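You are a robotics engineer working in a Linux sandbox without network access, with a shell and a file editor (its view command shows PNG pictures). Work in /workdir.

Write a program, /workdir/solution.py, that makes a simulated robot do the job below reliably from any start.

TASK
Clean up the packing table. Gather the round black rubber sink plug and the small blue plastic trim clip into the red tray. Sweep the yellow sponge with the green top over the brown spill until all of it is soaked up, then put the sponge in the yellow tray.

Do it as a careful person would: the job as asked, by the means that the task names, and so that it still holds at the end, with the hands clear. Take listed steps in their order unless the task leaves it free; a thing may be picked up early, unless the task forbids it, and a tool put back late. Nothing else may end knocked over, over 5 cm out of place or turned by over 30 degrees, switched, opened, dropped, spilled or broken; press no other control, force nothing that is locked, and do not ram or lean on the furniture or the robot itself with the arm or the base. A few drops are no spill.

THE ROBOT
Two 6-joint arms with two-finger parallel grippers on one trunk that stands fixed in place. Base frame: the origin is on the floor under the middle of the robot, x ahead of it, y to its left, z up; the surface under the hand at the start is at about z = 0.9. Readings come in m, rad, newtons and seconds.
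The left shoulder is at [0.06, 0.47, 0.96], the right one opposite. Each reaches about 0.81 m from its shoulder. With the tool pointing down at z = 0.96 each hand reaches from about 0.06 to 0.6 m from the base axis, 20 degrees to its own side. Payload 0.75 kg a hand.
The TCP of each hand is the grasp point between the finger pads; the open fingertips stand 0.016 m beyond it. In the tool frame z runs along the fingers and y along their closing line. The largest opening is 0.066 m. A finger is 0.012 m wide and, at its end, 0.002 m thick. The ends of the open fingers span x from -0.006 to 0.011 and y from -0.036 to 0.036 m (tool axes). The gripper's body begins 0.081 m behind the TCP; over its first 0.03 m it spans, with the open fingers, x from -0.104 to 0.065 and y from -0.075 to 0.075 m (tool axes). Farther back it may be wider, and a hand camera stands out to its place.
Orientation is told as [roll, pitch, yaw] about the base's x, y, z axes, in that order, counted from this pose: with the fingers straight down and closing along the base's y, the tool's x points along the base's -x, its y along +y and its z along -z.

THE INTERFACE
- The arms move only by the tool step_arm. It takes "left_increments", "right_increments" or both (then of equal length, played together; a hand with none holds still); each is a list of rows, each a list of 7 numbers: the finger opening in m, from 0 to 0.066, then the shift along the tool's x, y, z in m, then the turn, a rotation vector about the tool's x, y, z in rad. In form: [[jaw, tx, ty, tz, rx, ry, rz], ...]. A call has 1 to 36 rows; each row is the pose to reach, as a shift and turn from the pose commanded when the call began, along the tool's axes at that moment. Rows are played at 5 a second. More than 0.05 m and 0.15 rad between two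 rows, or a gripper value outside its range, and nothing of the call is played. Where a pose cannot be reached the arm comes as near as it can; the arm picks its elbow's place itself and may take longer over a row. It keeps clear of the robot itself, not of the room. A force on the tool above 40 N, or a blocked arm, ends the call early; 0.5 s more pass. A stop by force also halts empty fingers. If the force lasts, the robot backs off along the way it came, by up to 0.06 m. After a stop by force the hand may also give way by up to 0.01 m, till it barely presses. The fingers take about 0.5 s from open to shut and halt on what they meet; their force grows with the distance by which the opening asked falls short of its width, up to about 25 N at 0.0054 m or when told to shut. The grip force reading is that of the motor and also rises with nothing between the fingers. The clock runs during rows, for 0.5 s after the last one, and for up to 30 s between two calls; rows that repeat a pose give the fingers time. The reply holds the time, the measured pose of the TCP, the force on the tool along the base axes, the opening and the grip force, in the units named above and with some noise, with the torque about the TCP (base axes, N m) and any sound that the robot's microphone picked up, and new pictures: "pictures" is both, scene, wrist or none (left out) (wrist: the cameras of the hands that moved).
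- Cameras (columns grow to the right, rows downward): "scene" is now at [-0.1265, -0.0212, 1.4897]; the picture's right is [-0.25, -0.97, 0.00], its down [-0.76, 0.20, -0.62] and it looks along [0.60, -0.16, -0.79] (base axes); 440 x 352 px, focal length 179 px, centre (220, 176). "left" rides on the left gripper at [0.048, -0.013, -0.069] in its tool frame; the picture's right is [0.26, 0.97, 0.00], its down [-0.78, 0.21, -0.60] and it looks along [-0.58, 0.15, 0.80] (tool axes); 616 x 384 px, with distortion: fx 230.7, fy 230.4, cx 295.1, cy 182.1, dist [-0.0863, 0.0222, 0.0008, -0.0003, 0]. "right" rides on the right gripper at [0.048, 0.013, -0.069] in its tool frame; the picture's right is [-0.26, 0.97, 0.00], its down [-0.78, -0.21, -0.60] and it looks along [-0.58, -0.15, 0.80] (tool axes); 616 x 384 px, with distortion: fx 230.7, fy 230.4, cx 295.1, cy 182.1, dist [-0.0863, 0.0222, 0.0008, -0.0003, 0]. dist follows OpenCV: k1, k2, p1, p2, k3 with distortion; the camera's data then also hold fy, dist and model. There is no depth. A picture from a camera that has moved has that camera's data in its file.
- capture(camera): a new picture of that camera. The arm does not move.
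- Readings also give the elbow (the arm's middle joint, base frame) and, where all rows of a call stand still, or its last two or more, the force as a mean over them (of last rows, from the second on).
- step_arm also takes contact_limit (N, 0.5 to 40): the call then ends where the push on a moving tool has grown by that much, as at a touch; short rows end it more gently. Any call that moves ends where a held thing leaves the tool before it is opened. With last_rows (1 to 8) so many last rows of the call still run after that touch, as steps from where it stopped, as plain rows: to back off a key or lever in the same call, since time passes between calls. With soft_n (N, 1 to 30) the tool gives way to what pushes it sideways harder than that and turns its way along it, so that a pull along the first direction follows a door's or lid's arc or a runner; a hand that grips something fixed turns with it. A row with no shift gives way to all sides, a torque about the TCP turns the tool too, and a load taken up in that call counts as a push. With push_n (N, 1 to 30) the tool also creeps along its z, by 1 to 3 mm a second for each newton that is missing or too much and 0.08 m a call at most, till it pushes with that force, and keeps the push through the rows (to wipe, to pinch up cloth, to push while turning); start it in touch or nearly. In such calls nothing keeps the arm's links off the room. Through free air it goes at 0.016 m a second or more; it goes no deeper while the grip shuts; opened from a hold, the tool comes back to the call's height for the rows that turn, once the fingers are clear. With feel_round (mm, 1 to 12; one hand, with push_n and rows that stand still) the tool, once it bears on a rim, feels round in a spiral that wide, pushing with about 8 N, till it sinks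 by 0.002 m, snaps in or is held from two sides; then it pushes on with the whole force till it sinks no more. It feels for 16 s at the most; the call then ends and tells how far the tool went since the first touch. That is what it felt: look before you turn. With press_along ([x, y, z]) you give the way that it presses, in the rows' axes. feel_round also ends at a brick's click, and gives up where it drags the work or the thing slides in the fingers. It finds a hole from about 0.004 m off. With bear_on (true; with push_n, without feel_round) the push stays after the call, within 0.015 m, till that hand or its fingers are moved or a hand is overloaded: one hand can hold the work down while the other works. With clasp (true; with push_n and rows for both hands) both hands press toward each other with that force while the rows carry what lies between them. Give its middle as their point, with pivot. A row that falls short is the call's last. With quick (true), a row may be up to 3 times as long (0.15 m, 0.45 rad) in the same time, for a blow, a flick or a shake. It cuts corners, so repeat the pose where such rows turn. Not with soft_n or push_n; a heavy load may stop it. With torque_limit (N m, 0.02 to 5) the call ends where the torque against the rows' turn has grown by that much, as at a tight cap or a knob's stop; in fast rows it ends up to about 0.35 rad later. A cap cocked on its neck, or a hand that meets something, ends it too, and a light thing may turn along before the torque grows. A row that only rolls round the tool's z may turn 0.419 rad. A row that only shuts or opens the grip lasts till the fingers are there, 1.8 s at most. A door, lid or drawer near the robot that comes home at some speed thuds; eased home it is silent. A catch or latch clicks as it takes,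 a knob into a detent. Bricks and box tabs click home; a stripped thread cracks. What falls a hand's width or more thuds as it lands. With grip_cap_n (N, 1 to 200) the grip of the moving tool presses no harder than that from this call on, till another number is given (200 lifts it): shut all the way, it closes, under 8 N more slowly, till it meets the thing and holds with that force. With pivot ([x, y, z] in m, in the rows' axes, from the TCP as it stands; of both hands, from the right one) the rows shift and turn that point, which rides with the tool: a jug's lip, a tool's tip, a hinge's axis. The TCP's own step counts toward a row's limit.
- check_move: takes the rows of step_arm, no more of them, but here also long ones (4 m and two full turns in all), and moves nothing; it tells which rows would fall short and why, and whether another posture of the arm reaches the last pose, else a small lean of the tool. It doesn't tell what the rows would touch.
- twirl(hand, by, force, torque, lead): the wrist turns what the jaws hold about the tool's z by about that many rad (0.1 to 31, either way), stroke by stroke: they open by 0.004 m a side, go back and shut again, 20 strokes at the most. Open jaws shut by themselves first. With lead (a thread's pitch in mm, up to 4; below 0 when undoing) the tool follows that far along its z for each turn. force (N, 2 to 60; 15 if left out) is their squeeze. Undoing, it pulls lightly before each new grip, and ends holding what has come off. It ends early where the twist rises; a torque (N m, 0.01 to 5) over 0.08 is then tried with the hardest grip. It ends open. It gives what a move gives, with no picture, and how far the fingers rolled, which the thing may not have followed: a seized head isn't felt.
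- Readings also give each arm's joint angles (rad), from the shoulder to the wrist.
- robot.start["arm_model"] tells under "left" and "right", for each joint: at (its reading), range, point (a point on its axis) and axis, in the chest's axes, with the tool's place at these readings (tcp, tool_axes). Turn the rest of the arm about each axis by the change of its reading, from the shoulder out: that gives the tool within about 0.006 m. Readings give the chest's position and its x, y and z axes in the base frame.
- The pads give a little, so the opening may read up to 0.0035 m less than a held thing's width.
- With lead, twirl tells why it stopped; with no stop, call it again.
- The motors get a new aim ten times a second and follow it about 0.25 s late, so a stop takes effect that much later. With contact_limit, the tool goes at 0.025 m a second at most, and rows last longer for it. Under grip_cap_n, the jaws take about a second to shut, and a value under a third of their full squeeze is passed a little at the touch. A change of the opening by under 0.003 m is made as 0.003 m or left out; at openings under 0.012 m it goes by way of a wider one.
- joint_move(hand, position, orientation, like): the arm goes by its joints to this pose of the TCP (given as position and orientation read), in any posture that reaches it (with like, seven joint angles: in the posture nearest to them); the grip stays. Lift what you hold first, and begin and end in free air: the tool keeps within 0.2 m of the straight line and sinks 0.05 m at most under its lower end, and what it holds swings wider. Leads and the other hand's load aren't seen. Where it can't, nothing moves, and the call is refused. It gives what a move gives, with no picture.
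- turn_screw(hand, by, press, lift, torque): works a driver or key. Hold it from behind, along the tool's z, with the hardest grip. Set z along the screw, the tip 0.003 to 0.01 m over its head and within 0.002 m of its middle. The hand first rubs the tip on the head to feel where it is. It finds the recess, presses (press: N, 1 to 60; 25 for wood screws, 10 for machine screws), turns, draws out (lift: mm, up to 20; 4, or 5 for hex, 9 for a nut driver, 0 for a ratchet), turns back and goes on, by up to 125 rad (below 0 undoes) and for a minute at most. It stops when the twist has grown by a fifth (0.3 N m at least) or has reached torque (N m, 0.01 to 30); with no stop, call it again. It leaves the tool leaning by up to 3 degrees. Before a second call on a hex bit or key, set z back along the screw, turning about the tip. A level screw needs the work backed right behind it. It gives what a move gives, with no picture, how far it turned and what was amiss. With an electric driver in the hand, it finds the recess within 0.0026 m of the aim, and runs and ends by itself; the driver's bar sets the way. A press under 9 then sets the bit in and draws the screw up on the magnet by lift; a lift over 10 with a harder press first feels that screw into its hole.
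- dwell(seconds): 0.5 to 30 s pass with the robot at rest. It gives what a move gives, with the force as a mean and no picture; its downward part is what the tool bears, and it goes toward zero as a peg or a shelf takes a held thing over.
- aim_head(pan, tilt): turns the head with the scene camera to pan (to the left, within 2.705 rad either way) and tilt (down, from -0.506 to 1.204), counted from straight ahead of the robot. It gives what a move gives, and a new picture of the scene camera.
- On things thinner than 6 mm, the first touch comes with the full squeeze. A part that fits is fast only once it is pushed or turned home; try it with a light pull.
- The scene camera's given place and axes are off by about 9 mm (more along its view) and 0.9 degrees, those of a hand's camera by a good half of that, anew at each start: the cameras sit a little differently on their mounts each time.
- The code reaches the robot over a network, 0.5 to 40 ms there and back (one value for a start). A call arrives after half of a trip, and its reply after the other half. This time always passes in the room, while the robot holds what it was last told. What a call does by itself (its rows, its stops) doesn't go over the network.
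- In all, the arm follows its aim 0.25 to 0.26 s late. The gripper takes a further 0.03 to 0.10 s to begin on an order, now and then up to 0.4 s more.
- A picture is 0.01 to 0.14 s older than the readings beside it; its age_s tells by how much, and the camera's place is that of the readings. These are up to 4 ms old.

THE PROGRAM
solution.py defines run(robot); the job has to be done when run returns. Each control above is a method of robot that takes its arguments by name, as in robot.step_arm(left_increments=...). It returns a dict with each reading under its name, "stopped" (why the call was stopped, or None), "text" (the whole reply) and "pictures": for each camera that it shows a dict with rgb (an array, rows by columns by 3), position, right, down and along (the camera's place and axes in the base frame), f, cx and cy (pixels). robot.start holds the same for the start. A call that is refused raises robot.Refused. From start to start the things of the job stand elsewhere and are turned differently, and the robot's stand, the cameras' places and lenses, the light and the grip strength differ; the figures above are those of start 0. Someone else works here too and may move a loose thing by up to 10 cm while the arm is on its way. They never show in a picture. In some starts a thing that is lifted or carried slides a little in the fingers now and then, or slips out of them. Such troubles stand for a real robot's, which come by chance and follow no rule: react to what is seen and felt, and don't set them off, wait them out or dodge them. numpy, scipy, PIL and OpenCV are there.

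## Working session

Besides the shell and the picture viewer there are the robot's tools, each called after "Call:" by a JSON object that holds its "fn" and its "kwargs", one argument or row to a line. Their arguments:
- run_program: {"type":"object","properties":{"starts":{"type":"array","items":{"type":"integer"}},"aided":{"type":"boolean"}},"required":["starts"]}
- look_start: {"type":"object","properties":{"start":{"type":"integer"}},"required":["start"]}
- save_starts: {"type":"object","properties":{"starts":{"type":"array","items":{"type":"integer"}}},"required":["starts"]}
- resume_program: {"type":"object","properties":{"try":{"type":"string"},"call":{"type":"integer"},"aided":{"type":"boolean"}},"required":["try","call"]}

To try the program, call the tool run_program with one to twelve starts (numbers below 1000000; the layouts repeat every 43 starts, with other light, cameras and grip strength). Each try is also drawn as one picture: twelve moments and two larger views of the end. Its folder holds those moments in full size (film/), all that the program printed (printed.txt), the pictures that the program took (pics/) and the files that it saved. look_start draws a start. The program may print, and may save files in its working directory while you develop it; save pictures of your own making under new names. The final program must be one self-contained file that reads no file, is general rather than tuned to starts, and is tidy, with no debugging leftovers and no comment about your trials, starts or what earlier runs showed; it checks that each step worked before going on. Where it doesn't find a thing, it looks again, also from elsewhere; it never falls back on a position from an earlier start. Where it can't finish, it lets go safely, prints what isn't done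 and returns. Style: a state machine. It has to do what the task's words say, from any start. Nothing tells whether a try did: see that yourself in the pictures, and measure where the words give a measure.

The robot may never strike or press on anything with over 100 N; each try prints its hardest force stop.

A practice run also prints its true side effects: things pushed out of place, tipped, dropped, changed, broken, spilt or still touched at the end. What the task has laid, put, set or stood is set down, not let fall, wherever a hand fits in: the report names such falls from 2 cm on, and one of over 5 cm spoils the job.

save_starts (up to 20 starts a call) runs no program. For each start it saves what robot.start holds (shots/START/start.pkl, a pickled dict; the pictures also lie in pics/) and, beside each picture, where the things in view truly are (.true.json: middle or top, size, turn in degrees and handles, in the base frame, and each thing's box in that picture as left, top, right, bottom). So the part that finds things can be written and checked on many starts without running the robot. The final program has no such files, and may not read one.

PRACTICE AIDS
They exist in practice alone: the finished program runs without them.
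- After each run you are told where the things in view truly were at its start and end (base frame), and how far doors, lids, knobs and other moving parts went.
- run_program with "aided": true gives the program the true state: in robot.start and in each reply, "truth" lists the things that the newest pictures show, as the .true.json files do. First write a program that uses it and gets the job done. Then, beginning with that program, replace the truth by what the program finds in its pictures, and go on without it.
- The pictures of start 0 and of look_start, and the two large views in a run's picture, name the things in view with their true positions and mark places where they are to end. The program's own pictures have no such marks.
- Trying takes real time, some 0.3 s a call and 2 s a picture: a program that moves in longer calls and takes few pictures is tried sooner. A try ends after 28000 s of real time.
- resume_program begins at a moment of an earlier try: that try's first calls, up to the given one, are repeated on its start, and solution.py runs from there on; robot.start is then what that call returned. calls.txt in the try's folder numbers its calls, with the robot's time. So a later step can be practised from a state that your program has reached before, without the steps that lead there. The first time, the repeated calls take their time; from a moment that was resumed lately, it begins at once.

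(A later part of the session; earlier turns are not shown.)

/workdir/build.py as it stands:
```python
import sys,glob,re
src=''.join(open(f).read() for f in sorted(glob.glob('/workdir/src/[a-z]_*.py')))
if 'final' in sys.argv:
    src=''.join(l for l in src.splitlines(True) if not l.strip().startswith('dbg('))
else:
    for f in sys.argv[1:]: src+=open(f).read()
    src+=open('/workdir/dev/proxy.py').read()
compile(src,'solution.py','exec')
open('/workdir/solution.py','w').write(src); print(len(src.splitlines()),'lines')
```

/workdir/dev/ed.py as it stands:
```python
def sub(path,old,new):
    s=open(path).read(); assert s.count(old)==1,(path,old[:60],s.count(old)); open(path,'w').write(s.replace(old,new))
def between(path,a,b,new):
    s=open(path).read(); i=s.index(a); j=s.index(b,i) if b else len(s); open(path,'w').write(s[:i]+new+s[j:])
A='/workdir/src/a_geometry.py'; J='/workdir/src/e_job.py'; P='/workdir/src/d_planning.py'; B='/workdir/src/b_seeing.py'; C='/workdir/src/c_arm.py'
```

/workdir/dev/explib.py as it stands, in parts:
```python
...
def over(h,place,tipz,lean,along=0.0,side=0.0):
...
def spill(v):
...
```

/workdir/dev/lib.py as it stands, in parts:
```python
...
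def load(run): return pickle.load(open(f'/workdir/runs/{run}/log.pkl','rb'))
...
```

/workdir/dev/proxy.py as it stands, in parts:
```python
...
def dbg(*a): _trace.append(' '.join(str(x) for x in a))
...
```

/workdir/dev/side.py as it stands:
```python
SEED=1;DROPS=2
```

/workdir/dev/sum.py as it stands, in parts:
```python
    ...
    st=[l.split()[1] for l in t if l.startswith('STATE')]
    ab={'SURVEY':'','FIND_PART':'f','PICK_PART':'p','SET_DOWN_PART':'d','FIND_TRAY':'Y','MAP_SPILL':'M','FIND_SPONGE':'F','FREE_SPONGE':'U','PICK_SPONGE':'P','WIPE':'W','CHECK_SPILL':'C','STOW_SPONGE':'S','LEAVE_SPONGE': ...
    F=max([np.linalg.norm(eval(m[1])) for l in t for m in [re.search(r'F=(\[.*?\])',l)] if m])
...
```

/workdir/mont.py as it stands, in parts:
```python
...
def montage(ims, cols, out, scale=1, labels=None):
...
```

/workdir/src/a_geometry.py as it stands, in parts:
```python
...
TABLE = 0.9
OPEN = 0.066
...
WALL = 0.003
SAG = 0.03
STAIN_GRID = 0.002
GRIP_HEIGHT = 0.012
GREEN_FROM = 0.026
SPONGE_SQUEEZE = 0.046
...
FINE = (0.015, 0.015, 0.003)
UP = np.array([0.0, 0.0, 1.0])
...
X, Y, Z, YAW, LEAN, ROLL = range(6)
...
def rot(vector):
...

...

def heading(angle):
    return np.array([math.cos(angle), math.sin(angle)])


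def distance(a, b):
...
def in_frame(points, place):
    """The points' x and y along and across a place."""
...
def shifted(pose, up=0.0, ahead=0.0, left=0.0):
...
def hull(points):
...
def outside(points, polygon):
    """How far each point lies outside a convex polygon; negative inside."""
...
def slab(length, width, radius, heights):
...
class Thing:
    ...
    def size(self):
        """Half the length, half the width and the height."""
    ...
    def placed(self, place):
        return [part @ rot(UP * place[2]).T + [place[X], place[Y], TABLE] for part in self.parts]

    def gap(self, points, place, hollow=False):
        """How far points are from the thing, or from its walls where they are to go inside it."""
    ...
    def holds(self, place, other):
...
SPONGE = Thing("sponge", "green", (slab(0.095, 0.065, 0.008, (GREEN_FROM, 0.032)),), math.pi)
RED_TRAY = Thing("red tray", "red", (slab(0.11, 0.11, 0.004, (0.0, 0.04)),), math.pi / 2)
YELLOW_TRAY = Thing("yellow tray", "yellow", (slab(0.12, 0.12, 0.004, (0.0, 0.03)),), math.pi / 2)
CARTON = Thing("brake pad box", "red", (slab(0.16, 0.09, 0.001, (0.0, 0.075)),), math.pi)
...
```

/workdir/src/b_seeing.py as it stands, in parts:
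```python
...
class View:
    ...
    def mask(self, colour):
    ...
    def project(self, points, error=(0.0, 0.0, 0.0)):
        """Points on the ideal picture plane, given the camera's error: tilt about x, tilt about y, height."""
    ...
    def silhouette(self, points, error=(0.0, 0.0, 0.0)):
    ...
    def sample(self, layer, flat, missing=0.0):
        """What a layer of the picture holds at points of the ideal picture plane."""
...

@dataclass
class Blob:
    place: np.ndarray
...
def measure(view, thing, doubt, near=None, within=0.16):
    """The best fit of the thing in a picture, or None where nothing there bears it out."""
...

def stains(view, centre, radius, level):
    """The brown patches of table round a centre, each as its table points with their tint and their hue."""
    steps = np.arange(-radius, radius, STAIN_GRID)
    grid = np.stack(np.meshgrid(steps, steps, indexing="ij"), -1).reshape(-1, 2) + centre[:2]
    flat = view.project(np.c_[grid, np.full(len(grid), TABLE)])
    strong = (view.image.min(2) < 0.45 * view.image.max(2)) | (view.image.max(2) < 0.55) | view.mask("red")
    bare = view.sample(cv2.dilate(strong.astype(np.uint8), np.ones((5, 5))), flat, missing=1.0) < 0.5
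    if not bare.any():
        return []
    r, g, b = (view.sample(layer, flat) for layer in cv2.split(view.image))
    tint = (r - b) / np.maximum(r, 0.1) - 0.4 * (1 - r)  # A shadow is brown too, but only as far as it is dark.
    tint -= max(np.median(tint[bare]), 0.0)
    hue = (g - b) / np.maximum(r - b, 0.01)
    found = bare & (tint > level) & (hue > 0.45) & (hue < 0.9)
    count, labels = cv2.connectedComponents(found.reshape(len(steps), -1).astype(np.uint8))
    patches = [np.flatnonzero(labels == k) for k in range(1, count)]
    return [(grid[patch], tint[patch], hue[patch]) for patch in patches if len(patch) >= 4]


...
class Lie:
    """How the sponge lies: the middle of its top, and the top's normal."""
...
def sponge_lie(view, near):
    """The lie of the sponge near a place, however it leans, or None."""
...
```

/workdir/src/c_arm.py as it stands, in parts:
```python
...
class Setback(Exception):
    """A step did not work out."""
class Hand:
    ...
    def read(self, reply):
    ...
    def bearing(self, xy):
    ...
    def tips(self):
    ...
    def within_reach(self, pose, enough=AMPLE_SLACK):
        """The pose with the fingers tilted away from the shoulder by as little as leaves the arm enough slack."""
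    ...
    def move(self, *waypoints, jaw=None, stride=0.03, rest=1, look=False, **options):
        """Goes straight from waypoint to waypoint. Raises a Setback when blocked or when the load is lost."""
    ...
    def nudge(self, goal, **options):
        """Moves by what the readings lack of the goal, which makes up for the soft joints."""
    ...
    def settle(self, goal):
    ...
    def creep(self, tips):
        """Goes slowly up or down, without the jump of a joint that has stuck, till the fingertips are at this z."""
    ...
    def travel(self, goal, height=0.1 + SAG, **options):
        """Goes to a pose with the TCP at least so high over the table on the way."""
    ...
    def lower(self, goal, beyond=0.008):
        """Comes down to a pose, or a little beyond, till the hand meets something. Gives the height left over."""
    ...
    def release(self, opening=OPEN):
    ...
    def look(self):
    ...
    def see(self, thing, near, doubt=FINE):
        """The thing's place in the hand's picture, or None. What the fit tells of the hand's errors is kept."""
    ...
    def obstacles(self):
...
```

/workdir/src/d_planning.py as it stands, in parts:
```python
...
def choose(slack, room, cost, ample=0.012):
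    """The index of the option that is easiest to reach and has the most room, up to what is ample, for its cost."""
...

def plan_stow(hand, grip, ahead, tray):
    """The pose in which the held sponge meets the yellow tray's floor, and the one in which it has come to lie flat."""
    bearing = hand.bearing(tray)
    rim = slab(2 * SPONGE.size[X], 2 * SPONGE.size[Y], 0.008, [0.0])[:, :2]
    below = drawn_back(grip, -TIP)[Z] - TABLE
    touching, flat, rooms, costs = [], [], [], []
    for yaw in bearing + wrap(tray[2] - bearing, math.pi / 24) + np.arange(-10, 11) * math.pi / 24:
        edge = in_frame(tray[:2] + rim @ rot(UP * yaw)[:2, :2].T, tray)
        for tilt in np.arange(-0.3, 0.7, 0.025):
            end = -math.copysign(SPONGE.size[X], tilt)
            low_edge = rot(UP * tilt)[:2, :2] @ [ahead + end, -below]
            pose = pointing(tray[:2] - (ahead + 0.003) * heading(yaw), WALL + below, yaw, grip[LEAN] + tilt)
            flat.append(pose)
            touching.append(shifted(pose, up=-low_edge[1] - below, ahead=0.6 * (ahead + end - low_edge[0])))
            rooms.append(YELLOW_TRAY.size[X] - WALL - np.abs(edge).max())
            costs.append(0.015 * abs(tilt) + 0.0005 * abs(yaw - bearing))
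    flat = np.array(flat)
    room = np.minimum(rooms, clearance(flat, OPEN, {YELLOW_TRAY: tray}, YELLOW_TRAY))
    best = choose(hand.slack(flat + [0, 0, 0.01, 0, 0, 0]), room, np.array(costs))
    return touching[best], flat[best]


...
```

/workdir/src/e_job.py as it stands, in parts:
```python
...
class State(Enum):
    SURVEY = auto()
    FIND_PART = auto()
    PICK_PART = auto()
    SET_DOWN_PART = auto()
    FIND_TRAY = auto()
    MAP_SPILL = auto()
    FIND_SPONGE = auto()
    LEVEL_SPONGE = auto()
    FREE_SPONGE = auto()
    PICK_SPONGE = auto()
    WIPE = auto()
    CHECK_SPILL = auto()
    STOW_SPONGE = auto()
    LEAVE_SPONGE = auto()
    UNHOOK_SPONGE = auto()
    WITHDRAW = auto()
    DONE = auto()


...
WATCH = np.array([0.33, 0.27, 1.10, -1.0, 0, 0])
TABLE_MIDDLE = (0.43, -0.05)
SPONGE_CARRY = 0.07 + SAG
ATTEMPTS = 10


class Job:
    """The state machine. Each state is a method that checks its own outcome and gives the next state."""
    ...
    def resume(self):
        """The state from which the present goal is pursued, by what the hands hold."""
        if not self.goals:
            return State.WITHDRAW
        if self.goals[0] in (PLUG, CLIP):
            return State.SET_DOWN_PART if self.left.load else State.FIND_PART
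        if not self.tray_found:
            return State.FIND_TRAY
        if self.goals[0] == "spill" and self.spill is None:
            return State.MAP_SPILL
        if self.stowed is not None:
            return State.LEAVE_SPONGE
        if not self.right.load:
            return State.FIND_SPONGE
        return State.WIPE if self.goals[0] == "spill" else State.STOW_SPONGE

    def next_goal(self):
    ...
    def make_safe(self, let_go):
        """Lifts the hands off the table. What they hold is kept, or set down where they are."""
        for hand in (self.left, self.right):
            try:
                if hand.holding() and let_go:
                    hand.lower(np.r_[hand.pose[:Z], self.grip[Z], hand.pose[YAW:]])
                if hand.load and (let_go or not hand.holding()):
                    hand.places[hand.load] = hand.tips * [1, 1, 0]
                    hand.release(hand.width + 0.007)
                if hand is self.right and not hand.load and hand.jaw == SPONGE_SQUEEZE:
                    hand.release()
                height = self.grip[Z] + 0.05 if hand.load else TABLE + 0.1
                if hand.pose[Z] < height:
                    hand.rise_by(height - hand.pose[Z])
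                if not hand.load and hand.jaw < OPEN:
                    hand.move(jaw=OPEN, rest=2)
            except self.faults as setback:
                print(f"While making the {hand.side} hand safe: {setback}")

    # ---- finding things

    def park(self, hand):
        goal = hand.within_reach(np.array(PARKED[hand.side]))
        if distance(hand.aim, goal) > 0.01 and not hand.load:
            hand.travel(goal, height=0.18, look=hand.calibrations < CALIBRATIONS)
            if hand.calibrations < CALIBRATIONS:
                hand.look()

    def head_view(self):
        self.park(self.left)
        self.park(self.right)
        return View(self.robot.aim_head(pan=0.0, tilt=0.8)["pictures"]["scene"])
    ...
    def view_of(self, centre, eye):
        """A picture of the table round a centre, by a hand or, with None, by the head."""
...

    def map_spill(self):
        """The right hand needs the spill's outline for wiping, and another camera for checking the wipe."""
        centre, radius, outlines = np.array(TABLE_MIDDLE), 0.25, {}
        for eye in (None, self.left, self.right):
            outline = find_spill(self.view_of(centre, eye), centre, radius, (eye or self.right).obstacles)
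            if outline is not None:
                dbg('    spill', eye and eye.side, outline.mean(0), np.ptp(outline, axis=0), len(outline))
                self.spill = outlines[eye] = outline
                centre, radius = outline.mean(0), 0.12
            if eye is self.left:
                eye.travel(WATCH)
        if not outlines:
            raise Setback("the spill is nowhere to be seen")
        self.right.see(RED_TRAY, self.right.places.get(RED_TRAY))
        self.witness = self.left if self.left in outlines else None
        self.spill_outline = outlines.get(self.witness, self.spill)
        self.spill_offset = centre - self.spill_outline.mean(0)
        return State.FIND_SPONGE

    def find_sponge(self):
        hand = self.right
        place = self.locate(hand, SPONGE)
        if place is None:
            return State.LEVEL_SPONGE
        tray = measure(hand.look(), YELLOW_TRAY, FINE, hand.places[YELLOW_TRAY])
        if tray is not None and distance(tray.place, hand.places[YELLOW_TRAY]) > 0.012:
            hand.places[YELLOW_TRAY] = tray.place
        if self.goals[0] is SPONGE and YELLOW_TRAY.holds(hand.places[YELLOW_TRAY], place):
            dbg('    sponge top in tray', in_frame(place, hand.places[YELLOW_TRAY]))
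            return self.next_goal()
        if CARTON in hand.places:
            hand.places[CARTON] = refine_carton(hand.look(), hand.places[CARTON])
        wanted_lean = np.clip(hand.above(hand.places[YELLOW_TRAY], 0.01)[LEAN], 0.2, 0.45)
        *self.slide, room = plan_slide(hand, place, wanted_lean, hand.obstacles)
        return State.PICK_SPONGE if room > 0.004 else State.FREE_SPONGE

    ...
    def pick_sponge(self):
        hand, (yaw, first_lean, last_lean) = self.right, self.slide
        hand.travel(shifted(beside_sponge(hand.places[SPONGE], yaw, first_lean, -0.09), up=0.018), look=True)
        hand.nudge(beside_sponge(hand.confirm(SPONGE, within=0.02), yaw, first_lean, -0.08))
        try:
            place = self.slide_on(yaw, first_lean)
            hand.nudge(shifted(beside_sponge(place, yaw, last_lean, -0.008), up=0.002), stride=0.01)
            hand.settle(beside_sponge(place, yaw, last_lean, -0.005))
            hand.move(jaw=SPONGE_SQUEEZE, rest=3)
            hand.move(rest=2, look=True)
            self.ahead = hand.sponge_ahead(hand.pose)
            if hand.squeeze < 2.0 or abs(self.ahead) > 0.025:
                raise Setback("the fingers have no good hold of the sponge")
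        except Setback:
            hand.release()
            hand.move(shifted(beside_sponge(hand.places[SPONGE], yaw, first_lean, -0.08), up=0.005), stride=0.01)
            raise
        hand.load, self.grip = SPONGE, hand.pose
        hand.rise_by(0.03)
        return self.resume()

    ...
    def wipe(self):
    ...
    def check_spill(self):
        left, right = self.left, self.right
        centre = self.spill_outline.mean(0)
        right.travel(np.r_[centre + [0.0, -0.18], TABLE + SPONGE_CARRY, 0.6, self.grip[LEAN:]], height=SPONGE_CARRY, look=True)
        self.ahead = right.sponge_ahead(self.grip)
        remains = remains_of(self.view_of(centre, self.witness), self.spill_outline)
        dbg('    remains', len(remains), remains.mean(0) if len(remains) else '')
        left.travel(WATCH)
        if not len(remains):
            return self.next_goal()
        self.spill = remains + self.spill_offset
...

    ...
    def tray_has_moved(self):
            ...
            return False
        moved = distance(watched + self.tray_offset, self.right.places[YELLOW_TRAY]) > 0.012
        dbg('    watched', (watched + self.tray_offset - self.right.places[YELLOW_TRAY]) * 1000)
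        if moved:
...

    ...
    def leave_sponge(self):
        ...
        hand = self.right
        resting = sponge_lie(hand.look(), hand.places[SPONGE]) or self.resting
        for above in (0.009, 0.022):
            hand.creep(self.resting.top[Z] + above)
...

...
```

```bash
cd /workdir && python3 - <<'EOF'
exec(open('/workdir/dev/ed.py').read())
between(B,'def stains(','@dataclass\nclass Lie','''def stains(view, centre, radius, level, places):
    """The brown patches of table round a centre, each as its table points and the area that has the spill's full colour."""
    steps = np.arange(-radius, radius, STAIN_GRID)
    grid = np.stack(np.meshgrid(steps, steps, indexing="ij"), -1).reshape(-1, 2) + centre[:2]
    flat = view.project(np.c_[grid, np.full(len(grid), TABLE)])
    strong = (view.image.min(2) < 0.45 * view.image.max(2)) | (view.image.max(2) < 0.55) | view.mask("red")
    bare = view.sample(cv2.dilate(strong.astype(np.uint8), np.ones((5, 5))), flat, missing=1.0) < 0.5
    for thing in {YELLOW_TRAY, SPONGE} & set(places):
        box = slab(*(2 * thing.size[:2] + 0.025), 0.01, (0.0, thing.size[Z]))
        bare &= outside(flat, view.silhouette(placed(box, places[thing]))) > 0
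    if not bare.any():
        return []
    r, g, b = (view.sample(layer, flat) for layer in cv2.split(view.image))
    tint = (r - b) / np.maximum(r, 0.1) - 0.4 * (1 - r)  # A shadow is brown too, but only as far as it is dark.
    tint -= max(np.median(tint[bare]), 0.0)
    hue = (g - b) / np.maximum(r - b, 0.01)
    found = bare & (tint > level) & (hue > 0.45) & (hue < 0.9)
    full = (tint > 0.23) & (hue < 0.82)
    count, labels = cv2.connectedComponents(found.reshape(len(steps), -1).astype(np.uint8))
    patches = [np.flatnonzero(labels == k) for k in range(1, count)]
    return [(grid[patch], full[patch].sum() * STAIN_GRID ** 2) for patch in patches if len(patch) >= 4]


def find_spill(view, centre, radius, places):
    """The spill as table points, or None. A glint may split it into several patches."""
    patches = [(points, full) for points, full in stains(view, centre, radius, 0.16, places)
               if full > 0.00004 and np.ptp(points, axis=0).max() < 0.16]
    main, most = max(patches, key=lambda patch: patch[1], default=(None, 0.0))
    if most < 0.001:
        return None
    return np.vstack([points for points, _ in patches if distance(points.mean(0), main.mean(0)) < 0.06])


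def remains_of(view, spill, places):
    """What is still brown where the spill was, as table points."""
    border = hull(spill)
    patches = [points for points, full in stains(view, spill.mean(0), 0.1, 0.1, places)
               if outside(points, border).min() < (0.04 if full > 0.00004 else 0.005)]
    return np.vstack([np.empty((0, 2)), *patches])


''')
sub(A,'''def heading(angle):''','''def placed(points, place):
    return points @ rot(UP * place[2]).T + [place[X], place[Y], TABLE]


def heading(angle):''')
sub(A,"return [part @ rot(UP * place[2]).T + [place[X], place[Y], TABLE] for part in self.parts]","return [placed(part, place) for part in self.parts]")
between(J,'    def map_spill(self):','        self.right.see(RED_TRAY','''    def map_spill(self):
        """The right hand needs the spill's outline for wiping, and another camera for checking the wipe."""
        attempt = self.visits[State.MAP_SPILL] - 1
        centre, radius, outlines = TABLE_MIDDLE + min(attempt, 1) * 0.07 * heading(2.4 * attempt), 0.28, {}
        for eye in (None, self.left, self.right):
            outline = find_spill(self.view_of(centre, eye), centre, radius, self.right.places)
            if outline is not None:
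                dbg('    spill', eye and eye.side, outline.mean(0), np.ptp(outline, axis=0), len(outline))
                outlines[eye], centre, radius = outline, outline.mean(0), 0.12
            if eye is self.left:
                eye.travel(WATCH)
        if len(outlines) < (2 if attempt < 2 else 1):
            raise Setback("the spill is not clearly to be seen")
        self.spill = list(outlines.values())[-1]
''')
sub(J,'''        tray = measure(hand.look(), YELLOW_TRAY, FINE, hand.places[YELLOW_TRAY])
        if tray is not None and distance(tray.place, hand.places[YELLOW_TRAY]) > 0.012:
            hand.places[YELLOW_TRAY] = tray.place
        if self.goals[0] is SPONGE and YELLOW_TRAY.holds(hand.places[YELLOW_TRAY], place):
            dbg('    sponge top in tray', in_frame(place, hand.places[YELLOW_TRAY]))
            return self.next_goal()
''','''        if self.goals[0] is SPONGE:
            fit = measure(hand.look(), YELLOW_TRAY, FINE, hand.places[YELLOW_TRAY])
            if YELLOW_TRAY.holds(fit.place if fit else hand.places[YELLOW_TRAY], place):
                dbg('    sponge top in tray', in_frame(place, fit.place if fit else hand.places[YELLOW_TRAY]), bool(fit))
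                return self.next_goal()
''')
sub(J,'''        hand.load, self.grip = SPONGE, hand.pose
''','''        hand.load, self.grip = SPONGE, hand.pose
        hand.places.pop(SPONGE)
''')
sub(J,'''        right.travel(np.r_[centre + [0.0, -0.18], TABLE + SPONGE_CARRY, 0.6, self.grip[LEAN:]], height=SPONGE_CARRY, look=True)
''','''        right.travel(plan_aside(right, centre, self.grip, right.obstacles), height=SPONGE_CARRY, look=True)
''')
sub(J,'remains_of(self.view_of(centre, self.witness), self.spill_outline)','remains_of(self.view_of(centre, self.witness), self.spill_outline, right.places)')
sub(J,"hand.places[hand.load] = hand.tips * [1, 1, 0]","hand.places[hand.load] = hand.tips * [1, 1, 0]")
sub(J,'self.right.places[YELLOW_TRAY]) > 0.012','self.right.places[YELLOW_TRAY]) > 0.009')
sub(J,'SPONGE_CARRY = 0.07 + SAG\n','')
sub(A,'STAIN_GRID = 0.002\n','SPONGE_CARRY = 0.07 + SAG\nSTAIN_GRID = 0.002\n')
sub(P,'def plan_stow(','''def plan_aside(hand, spill, grip, obstacles):
    """A pose that holds the sponge out of the other hand's view of the spill, and away from the carton."""
    turns = np.linspace(-0.6, 1.0, 9)
    spots = [spill + 0.17 * heading(turn - math.pi / 2) for turn in turns]
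    poses = np.array([[*spot, TABLE + SPONGE_CARRY, hand.bearing(spot), *grip[LEAN:]] for spot in spots])
    room = np.full(len(poses), 0.03)
    if CARTON in obstacles:
        room = CARTON.gap(np.c_[spots, np.full(len(spots), TABLE)], obstacles[CARTON]) - 0.07
    slack = hand.slack(np.array([hand.within_reach(pose) for pose in poses]))
    return poses[choose(slack, room, 0.01 * np.abs(turns), ample=0.02)]


def plan_stow(''')
between(J,'''        hand.release()
        self.stowed, hand.places[SPONGE]''','        return State.LEAVE_SPONGE','''        hand.release()
        self.stowed, hand.places[SPONGE] = flat, np.r_[tray[:2], flat[YAW]]
        self.resting = Lie(np.r_[tray[:2], TABLE + WALL + SPONGE.size[Z]], UP)
        return State.SEAT_SPONGE

    def seat_sponge(self):
        """Where an end of the sponge has come down on the rim, the fingers take it again and move it over."""
        hand = self.right
        self.resting = sponge_lie(hand.look(), hand.places[SPONGE]) or self.resting
        slope = self.resting.normal[:2] @ heading(self.stowed[YAW])
        if abs(slope) < 0.17 or self.visits[State.SEAT_SPONGE] > 3:
            return State.LEAVE_SPONGE
        self.stowed = shifted(self.stowed, ahead=math.copysign(0.008, slope))
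        hand.move(jaw=SPONGE_SQUEEZE, rest=3)
        hand.creep(hand.tips[Z] + 0.006)
        hand.nudge(shifted(self.stowed, up=0.008), stride=0.005)
        hand.lower(self.stowed, beyond=0.0)
        hand.settle(self.stowed)
        hand.release()
        return State.SEAT_SPONGE
''')
sub(J,'''        return State.SEAT_SPONGE
        return State.LEAVE_SPONGE
''','''        return State.SEAT_SPONGE
''')
sub(J,'    LEAVE_SPONGE = auto()','    SEAT_SPONGE = auto()\n    LEAVE_SPONGE = auto()')
sub(J,'''        resting = sponge_lie(hand.look(), hand.places[SPONGE]) or self.resting
        for above''','''        if hand.jaw < OPEN:
            hand.release()
        resting = sponge_lie(hand.look(), hand.places[SPONGE]) or self.resting
        for above''')
EOF
sed -i "s/'LEAVE_SPONGE':'L'/'SEAT_SPONGE':'s','LEAVE_SPONGE':'L'/" dev/sum.py
cat > dev/exp16.py <<'EOF'

_wipe,_stow=plan_wipe,plan_stow
def run(robot):
    global plan_wipe,plan_stow
    job=Job(robot); job.goals=['spill',SPONGE]
    rng=np.random.default_rng(int(robot.start['left_position'][0]*1e4)+SEED); n=[0]; off=rng.choice([-1,1])*rng.uniform(0.012,0.018); keep=[[0],[0,1],[3,4],[4]][rng.integers(4)]
    print('off %.3f'%off,keep)
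    def plan_wipe(*a):
        n[0]+=1; s=_wipe(*a)
        return [s[min(k,len(s)-1)] for k in keep] if n[0]==1 else s
    def plan_stow(*a): return [shifted(p,ahead=off) for p in _stow(*a)]
    job.run()
EOF
python3 build.py dev/side.py dev/exp16.py
```

```text
1432 lines
```

Call:
{"fn": "run_program", "kwargs": {
  "starts": [86,90,49,96,100],
  "aided": true
}}

```text
start 86: the program ran to its end; ended at 257 s after 152 calls; force stops 0; side effects: none; picture: runs/042_start86/film.png
truly, at the start (base frame, m): parts tray middle [0.317, 0.02, 0.92], turned 177.0 degrees; sink plug middle [0.507, 0.098, 0.91], turned 132.0 degrees; sponge middle [0.404, -0.312, 0.916]; parts tray middle [0.637, -0.13, 0.915], turned -99.0 degrees; brake pad box middle [0.38, -0.45, 0.937], turned -86.0 degrees
truly, at the end (base frame, m): trim clip middle [0.487, 0.243, 0.909], turned -3.0 degrees; parts tray middle [0.318, 0.023, 0.92], turned 179.0 degrees; sink plug middle [0.507, 0.098, 0.91], turned 132.0 degrees; sponge middle [0.712, -0.185, 0.92]; parts tray middle [0.707, -0.193, 0.915], turned -96.0 degrees; brake pad box middle [0.38, -0.45, 0.937], turned -86.0 degrees; fuel filter box middle [0.38, -0.63, 0.97], turned -98.0 degrees
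truly, parts that move: top packing table drawer slides from 0 (shut) to 336 (open) mm: 0 at the start, 0 to 0 on the way, 0 at the end; scanner clear key slides from 0 (shut) to 4 (open) mm: -0 at the start, -0 to -0 on the way, -0 at the end; second packing table drawer slides from 0 (shut) to 336 (open) mm: 0 at the start, 0 to 0 on the way, 0 at the end
off 0.014 [4]
FIND_TRAY: the yellow tray is not where it was
The job is done.

start 90: the program ran to its end; ended at 200 s after 114 calls; force stops 0; side effects: none; picture: runs/042_start90/film.png
truly, at the start (base frame, m): trim clip middle [0.366, 0.077, 0.909], turned -149.0 degrees; parts tray middle [0.538, -0.014, 0.92], turned 8.0 degrees; sink plug middle [0.579, 0.187, 0.91], turned 46.0 degrees; sponge middle [0.353, -0.273, 0.916]; parts tray middle [0.619, -0.206, 0.915], turned -33.0 degrees; brake pad box middle [0.43, -0.45, 0.937], turned -86.0 degrees
truly, at the end (base frame, m): trim clip middle [0.366, 0.077, 0.909], turned -149.0 degrees; parts tray middle [0.539, -0.013, 0.92], turned 8.0 degrees; sink plug middle [0.579, 0.187, 0.91], turned 46.0 degrees; sponge middle [0.607, -0.217, 0.92]; parts tray middle [0.61, -0.218, 0.915], turned -33.0 degrees; brake pad box middle [0.43, -0.45, 0.937], turned -86.0 degrees; fuel filter box middle [0.43, -0.63, 0.97], turned -98.0 degrees
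truly, parts that move: top packing table drawer slides from 0 (shut) to 336 (open) mm: 0 at the start, 0 to 0 on the way, 0 at the end; second packing table drawer slides from 0 (shut) to 336 (open) mm: 0 at the start, 0 to 0 on the way, 0 at the end; scanner clear key slides from 0 (shut) to 4 (open) mm: -0 at the start, -0 to -0 on the way, -0 at the end
off -0.015 [4]
The job is done.

start 49: the program ran to its end; ended at 211 s after 114 calls; force stops 0; side effects: none; picture: runs/042_start49/film.png
truly, at the start (base frame, m): trim clip middle [0.384, 0.262, 0.909], turned 12.0 degrees; parts tray middle [0.349, 0.16, 0.92], turned 175.0 degrees; sink plug middle [0.578, 0.256, 0.91], turned -68.0 degrees; sponge middle [0.388, -0.161, 0.916]; parts tray middle [0.596, -0.08, 0.915], turned -93.0 degrees; brake pad box middle [0.38, -0.35, 0.937], turned -86.0 degrees
truly, at the end (base frame, m): trim clip middle [0.384, 0.262, 0.909], turned 12.0 degrees; parts tray middle [0.35, 0.164, 0.92], turned 176.0 degrees; sink plug middle [0.578, 0.256, 0.91], turned -68.0 degrees; sponge middle [0.599, -0.076, 0.92]; parts tray middle [0.596, -0.08, 0.915], turned -93.0 degrees; fuel filter box middle [0.38, -0.53, 0.97], turned -98.0 degrees; brake pad box middle [0.38, -0.35, 0.937], turned -86.0 degrees; parts tray middle [0.37, -0.75, 0.93], turned -90.0 degrees
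truly, parts that move: top packing table drawer slides from 0 (shut) to 336 (open) mm: 0 at the start, 0 to 0 on the way, 0 at the end; second packing table drawer slides from 0 (shut) to 336 (open) mm: 0 at the start, 0 to 0 on the way, 0 at the end
off 0.016 [0]
The job is done.

start 96: the program ran to its end; ended at 193 s after 106 calls; force stops 0; side effects: none; picture: runs/042_start96/film.png
truly, at the start (base frame, m): trim clip middle [0.369, 0.324, 0.909], turned -165.0 degrees; parts tray middle [0.449, 0.218, 0.92], turned 36.0 degrees; sink plug middle [0.631, 0.24, 0.91], turned -68.0 degrees; sponge middle [0.409, -0.198, 0.916]; parts tray middle [0.568, -0.135, 0.915], turned -38.0 degrees; brake pad box middle [0.43, -0.35, 0.937], turned -86.0 degrees
truly, at the end (base frame, m): trim clip middle [0.369, 0.324, 0.909], turned -165.0 degrees; parts tray middle [0.449, 0.218, 0.92], turned 36.0 degrees; sink plug middle [0.631, 0.24, 0.91], turned -68.0 degrees; sponge middle [0.559, -0.144, 0.92]; parts tray middle [0.565, -0.137, 0.915], turned -38.0 degrees; fuel filter box middle [0.43, -0.53, 0.97], turned -98.0 degrees; brake pad box middle [0.43, -0.35, 0.937], turned -86.0 degrees; parts tray middle [0.42, -0.75, 0.93], turned -90.0 degrees
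truly, parts that move: top packing table drawer slides from 0 (shut) to 336 (open) mm: 0 at the start, 0 to 0 on the way, 0 at the end; second packing table drawer slides from 0 (shut) to 336 (open) mm: 0 at the start, 0 to 0 on the way, 0 at the end; scanner clear key slides from 0 (shut) to 4 (open) mm: -0 at the start, -0 to -0 on the way, -0 at the end
off -0.016 [0]
The job is done.

start 100: the program ran to its end; ended at 227 s after 124 calls; force stops 0; side effects: none; picture: runs/042_start100/film.png
truly, at the start (base frame, m): trim clip middle [0.48, 0.131, 0.909], turned 108.0 degrees; parts tray middle [0.445, 0.023, 0.92], turned 80.0 degrees; sink plug middle [0.572, 0.09, 0.91], turned -57.0 degrees; sponge middle [0.426, -0.33, 0.916]; parts tray middle [0.646, -0.164, 0.915], turned 27.0 degrees; brake pad box middle [0.43, -0.5, 0.937], turned -86.0 degrees
truly, at the end (base frame, m): trim clip middle [0.48, 0.131, 0.909], turned 108.0 degrees; parts tray middle [0.445, 0.023, 0.92], turned 80.0 degrees; sink plug middle [0.572, 0.09, 0.91], turned -57.0 degrees; sponge middle [0.638, -0.139, 0.92]; parts tray middle [0.638, -0.153, 0.915], turned 25.0 degrees; brake pad box middle [0.43, -0.5, 0.937], turned -86.0 degrees; fuel filter box middle [0.43, -0.68, 0.97], turned -98.0 degrees
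truly, parts that move: top packing table drawer slides from 0 (shut) to 336 (open) mm: 0 at the start, 0 to 0 on the way, 0 at the end; second packing table drawer slides from 0 (shut) to 336 (open) mm: 0 at the start, 0 to 0 on the way, 0 at the end
off 0.018 [3, 4]
STOW_SPONGE: the yellow tray is not where it was
The job is done.
```

```bash
cd /workdir && python3 dev/sum.py 042 | cut -c1-330; cat > dev/checks.py <<'EOF'
import sys,re,glob,pickle,cv2,numpy as np; sys.path.insert(0,'/workdir')
from mont import montage
ims=[];lab=[]
for d in sorted(glob.glob(f'/workdir/runs/{sys.argv[1]}_start*'),key=lambda d:int(d.split('start')[-1])):
    log=pickle.load(open(d+'/log.pkl','rb')); t=open(d+'/trace.txt').read().splitlines(); last=None
    for l in t:
        m=re.match(r'  #(\d+) ',l)
        if m: last=int(m[1])
        if l.startswith('    remains') or l.startswith('    spill left'):
            p=list(log[last][2]['pictures'].values())[0]; ims.append(np.ascontiguousarray(p['rgb'][:260,130:470,::-1])); lab.append(d.split('start')[-1]+' '+' '.join(l.split()[:2]))
montage(ims,int(sys.argv[2]),'/workdir/tmp/a.png',float(sys.argv[3]),lab)
EOF
python3 dev/checks.py 042 4 0.9
```

```text
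042_start49 YMFPWCWCSssLF. Fmax 38 low [0, -2] slides 10 ahead [7, 5, 5, 5] rem ['520', '0'] intray ['[0.0003 0.0051]'] tilt ['1.5', '19.3', '2.6', '2.6', '1.4', '1.4', '1.3'] watch [[-1, 0], [-2, 0]]
042_start86 YYMFUFPWCWCSsLHLF. Fmax 35 low [0, -1] slides 10 ahead [8, 7, 6, 7] rem ['394', '0'] intray ['[-0.0034 -0.0068]'] tilt ['2.6', '0.9', '17.4', '2.8', '2.6', '1.7'] watch [[-3, 1]]
042_start90 YMFPWCWCSsLHLF. Fmax 29 low [-2] slides 13 ahead [6, 6, 6, 6] rem ['484', '0'] intray ['[0.0021 0.0193]'] tilt ['0.7', '2.2', '2.2', '9.1', '1.6', '1.2', '1.5', '2.4'] watch [[3, 1], [4, 0]]
042_start96 YMFUFPWCWCSsLF. Fmax 34 low [0, 0] slides 10 ahead [4, 4, 4, 4] rem ['519', '0'] intray ['[-0.0035  0.0203]'] tilt ['0.9', '3.0', '0.7', '0.7', '1.2', '1.3', '3.5'] watch [[1, 1], [1, 4]]
042_start100 YMFPWCWCSSssLF. Fmax 37 low [1, -1] slides 13 ahead [5, 4, 4, 5, 5] rem ['213', '0'] intray ['[ 0.0131 -0.0032]'] tilt ['2.2', '16.5', '1.2', '1.2', '0.8', '1.0', '1.0'] watch [[0, 1], [-9, 9], [-9, 9]]
```

View /workdir/tmp/a.png

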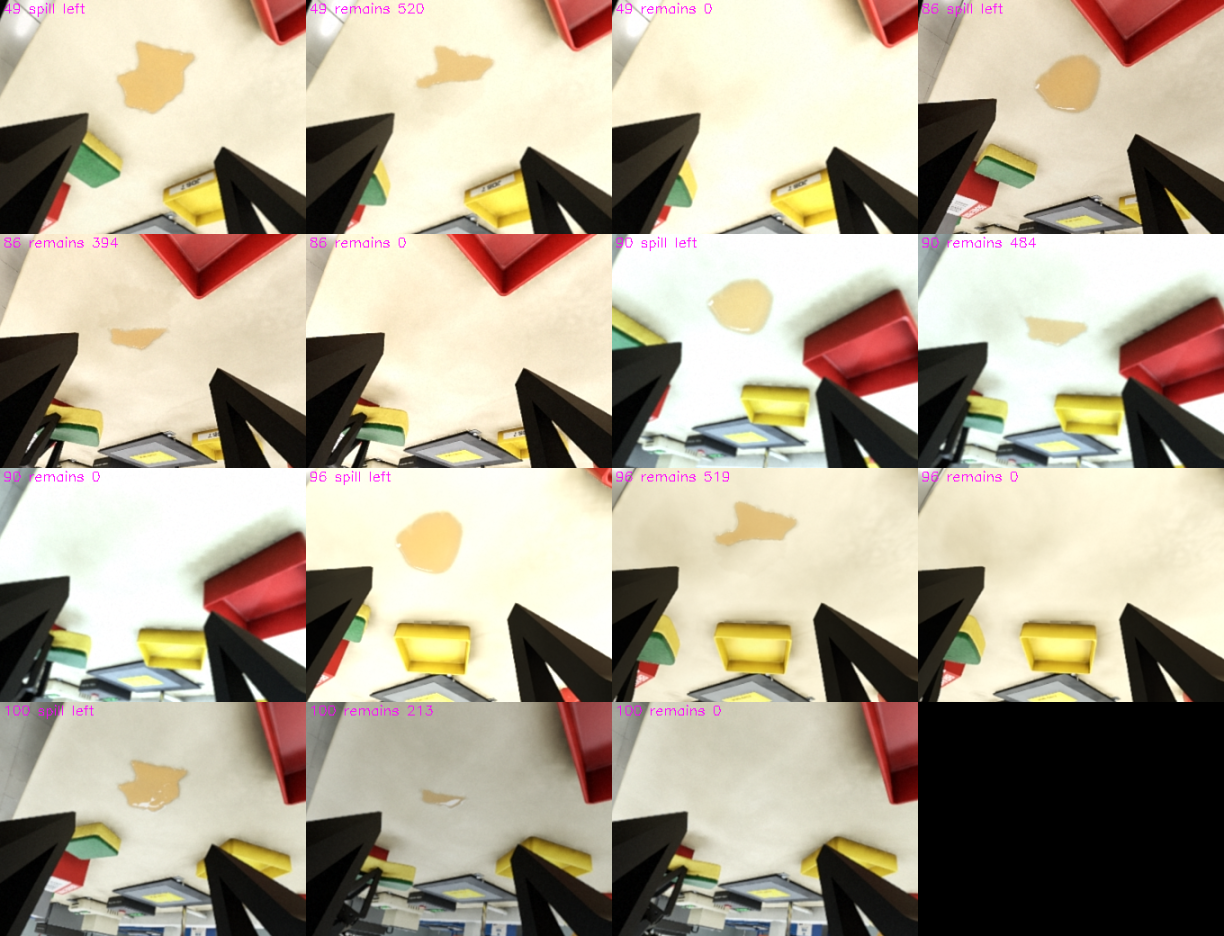

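```bash
cd /workdir && python3 build.py && wc -l solution.py src/* && ls
```

```text
1419 lines
  1419 solution.py
   164 src/a_geometry.py
   291 src/b_seeing.py
   247 src/c_arm.py
   204 src/d_planning.py
   486 src/e_job.py
  2811 total
build.py
dev
geo.py
mont.py
pics
runs
shots
solution.py
src
start0
tmp
tr.sh
```

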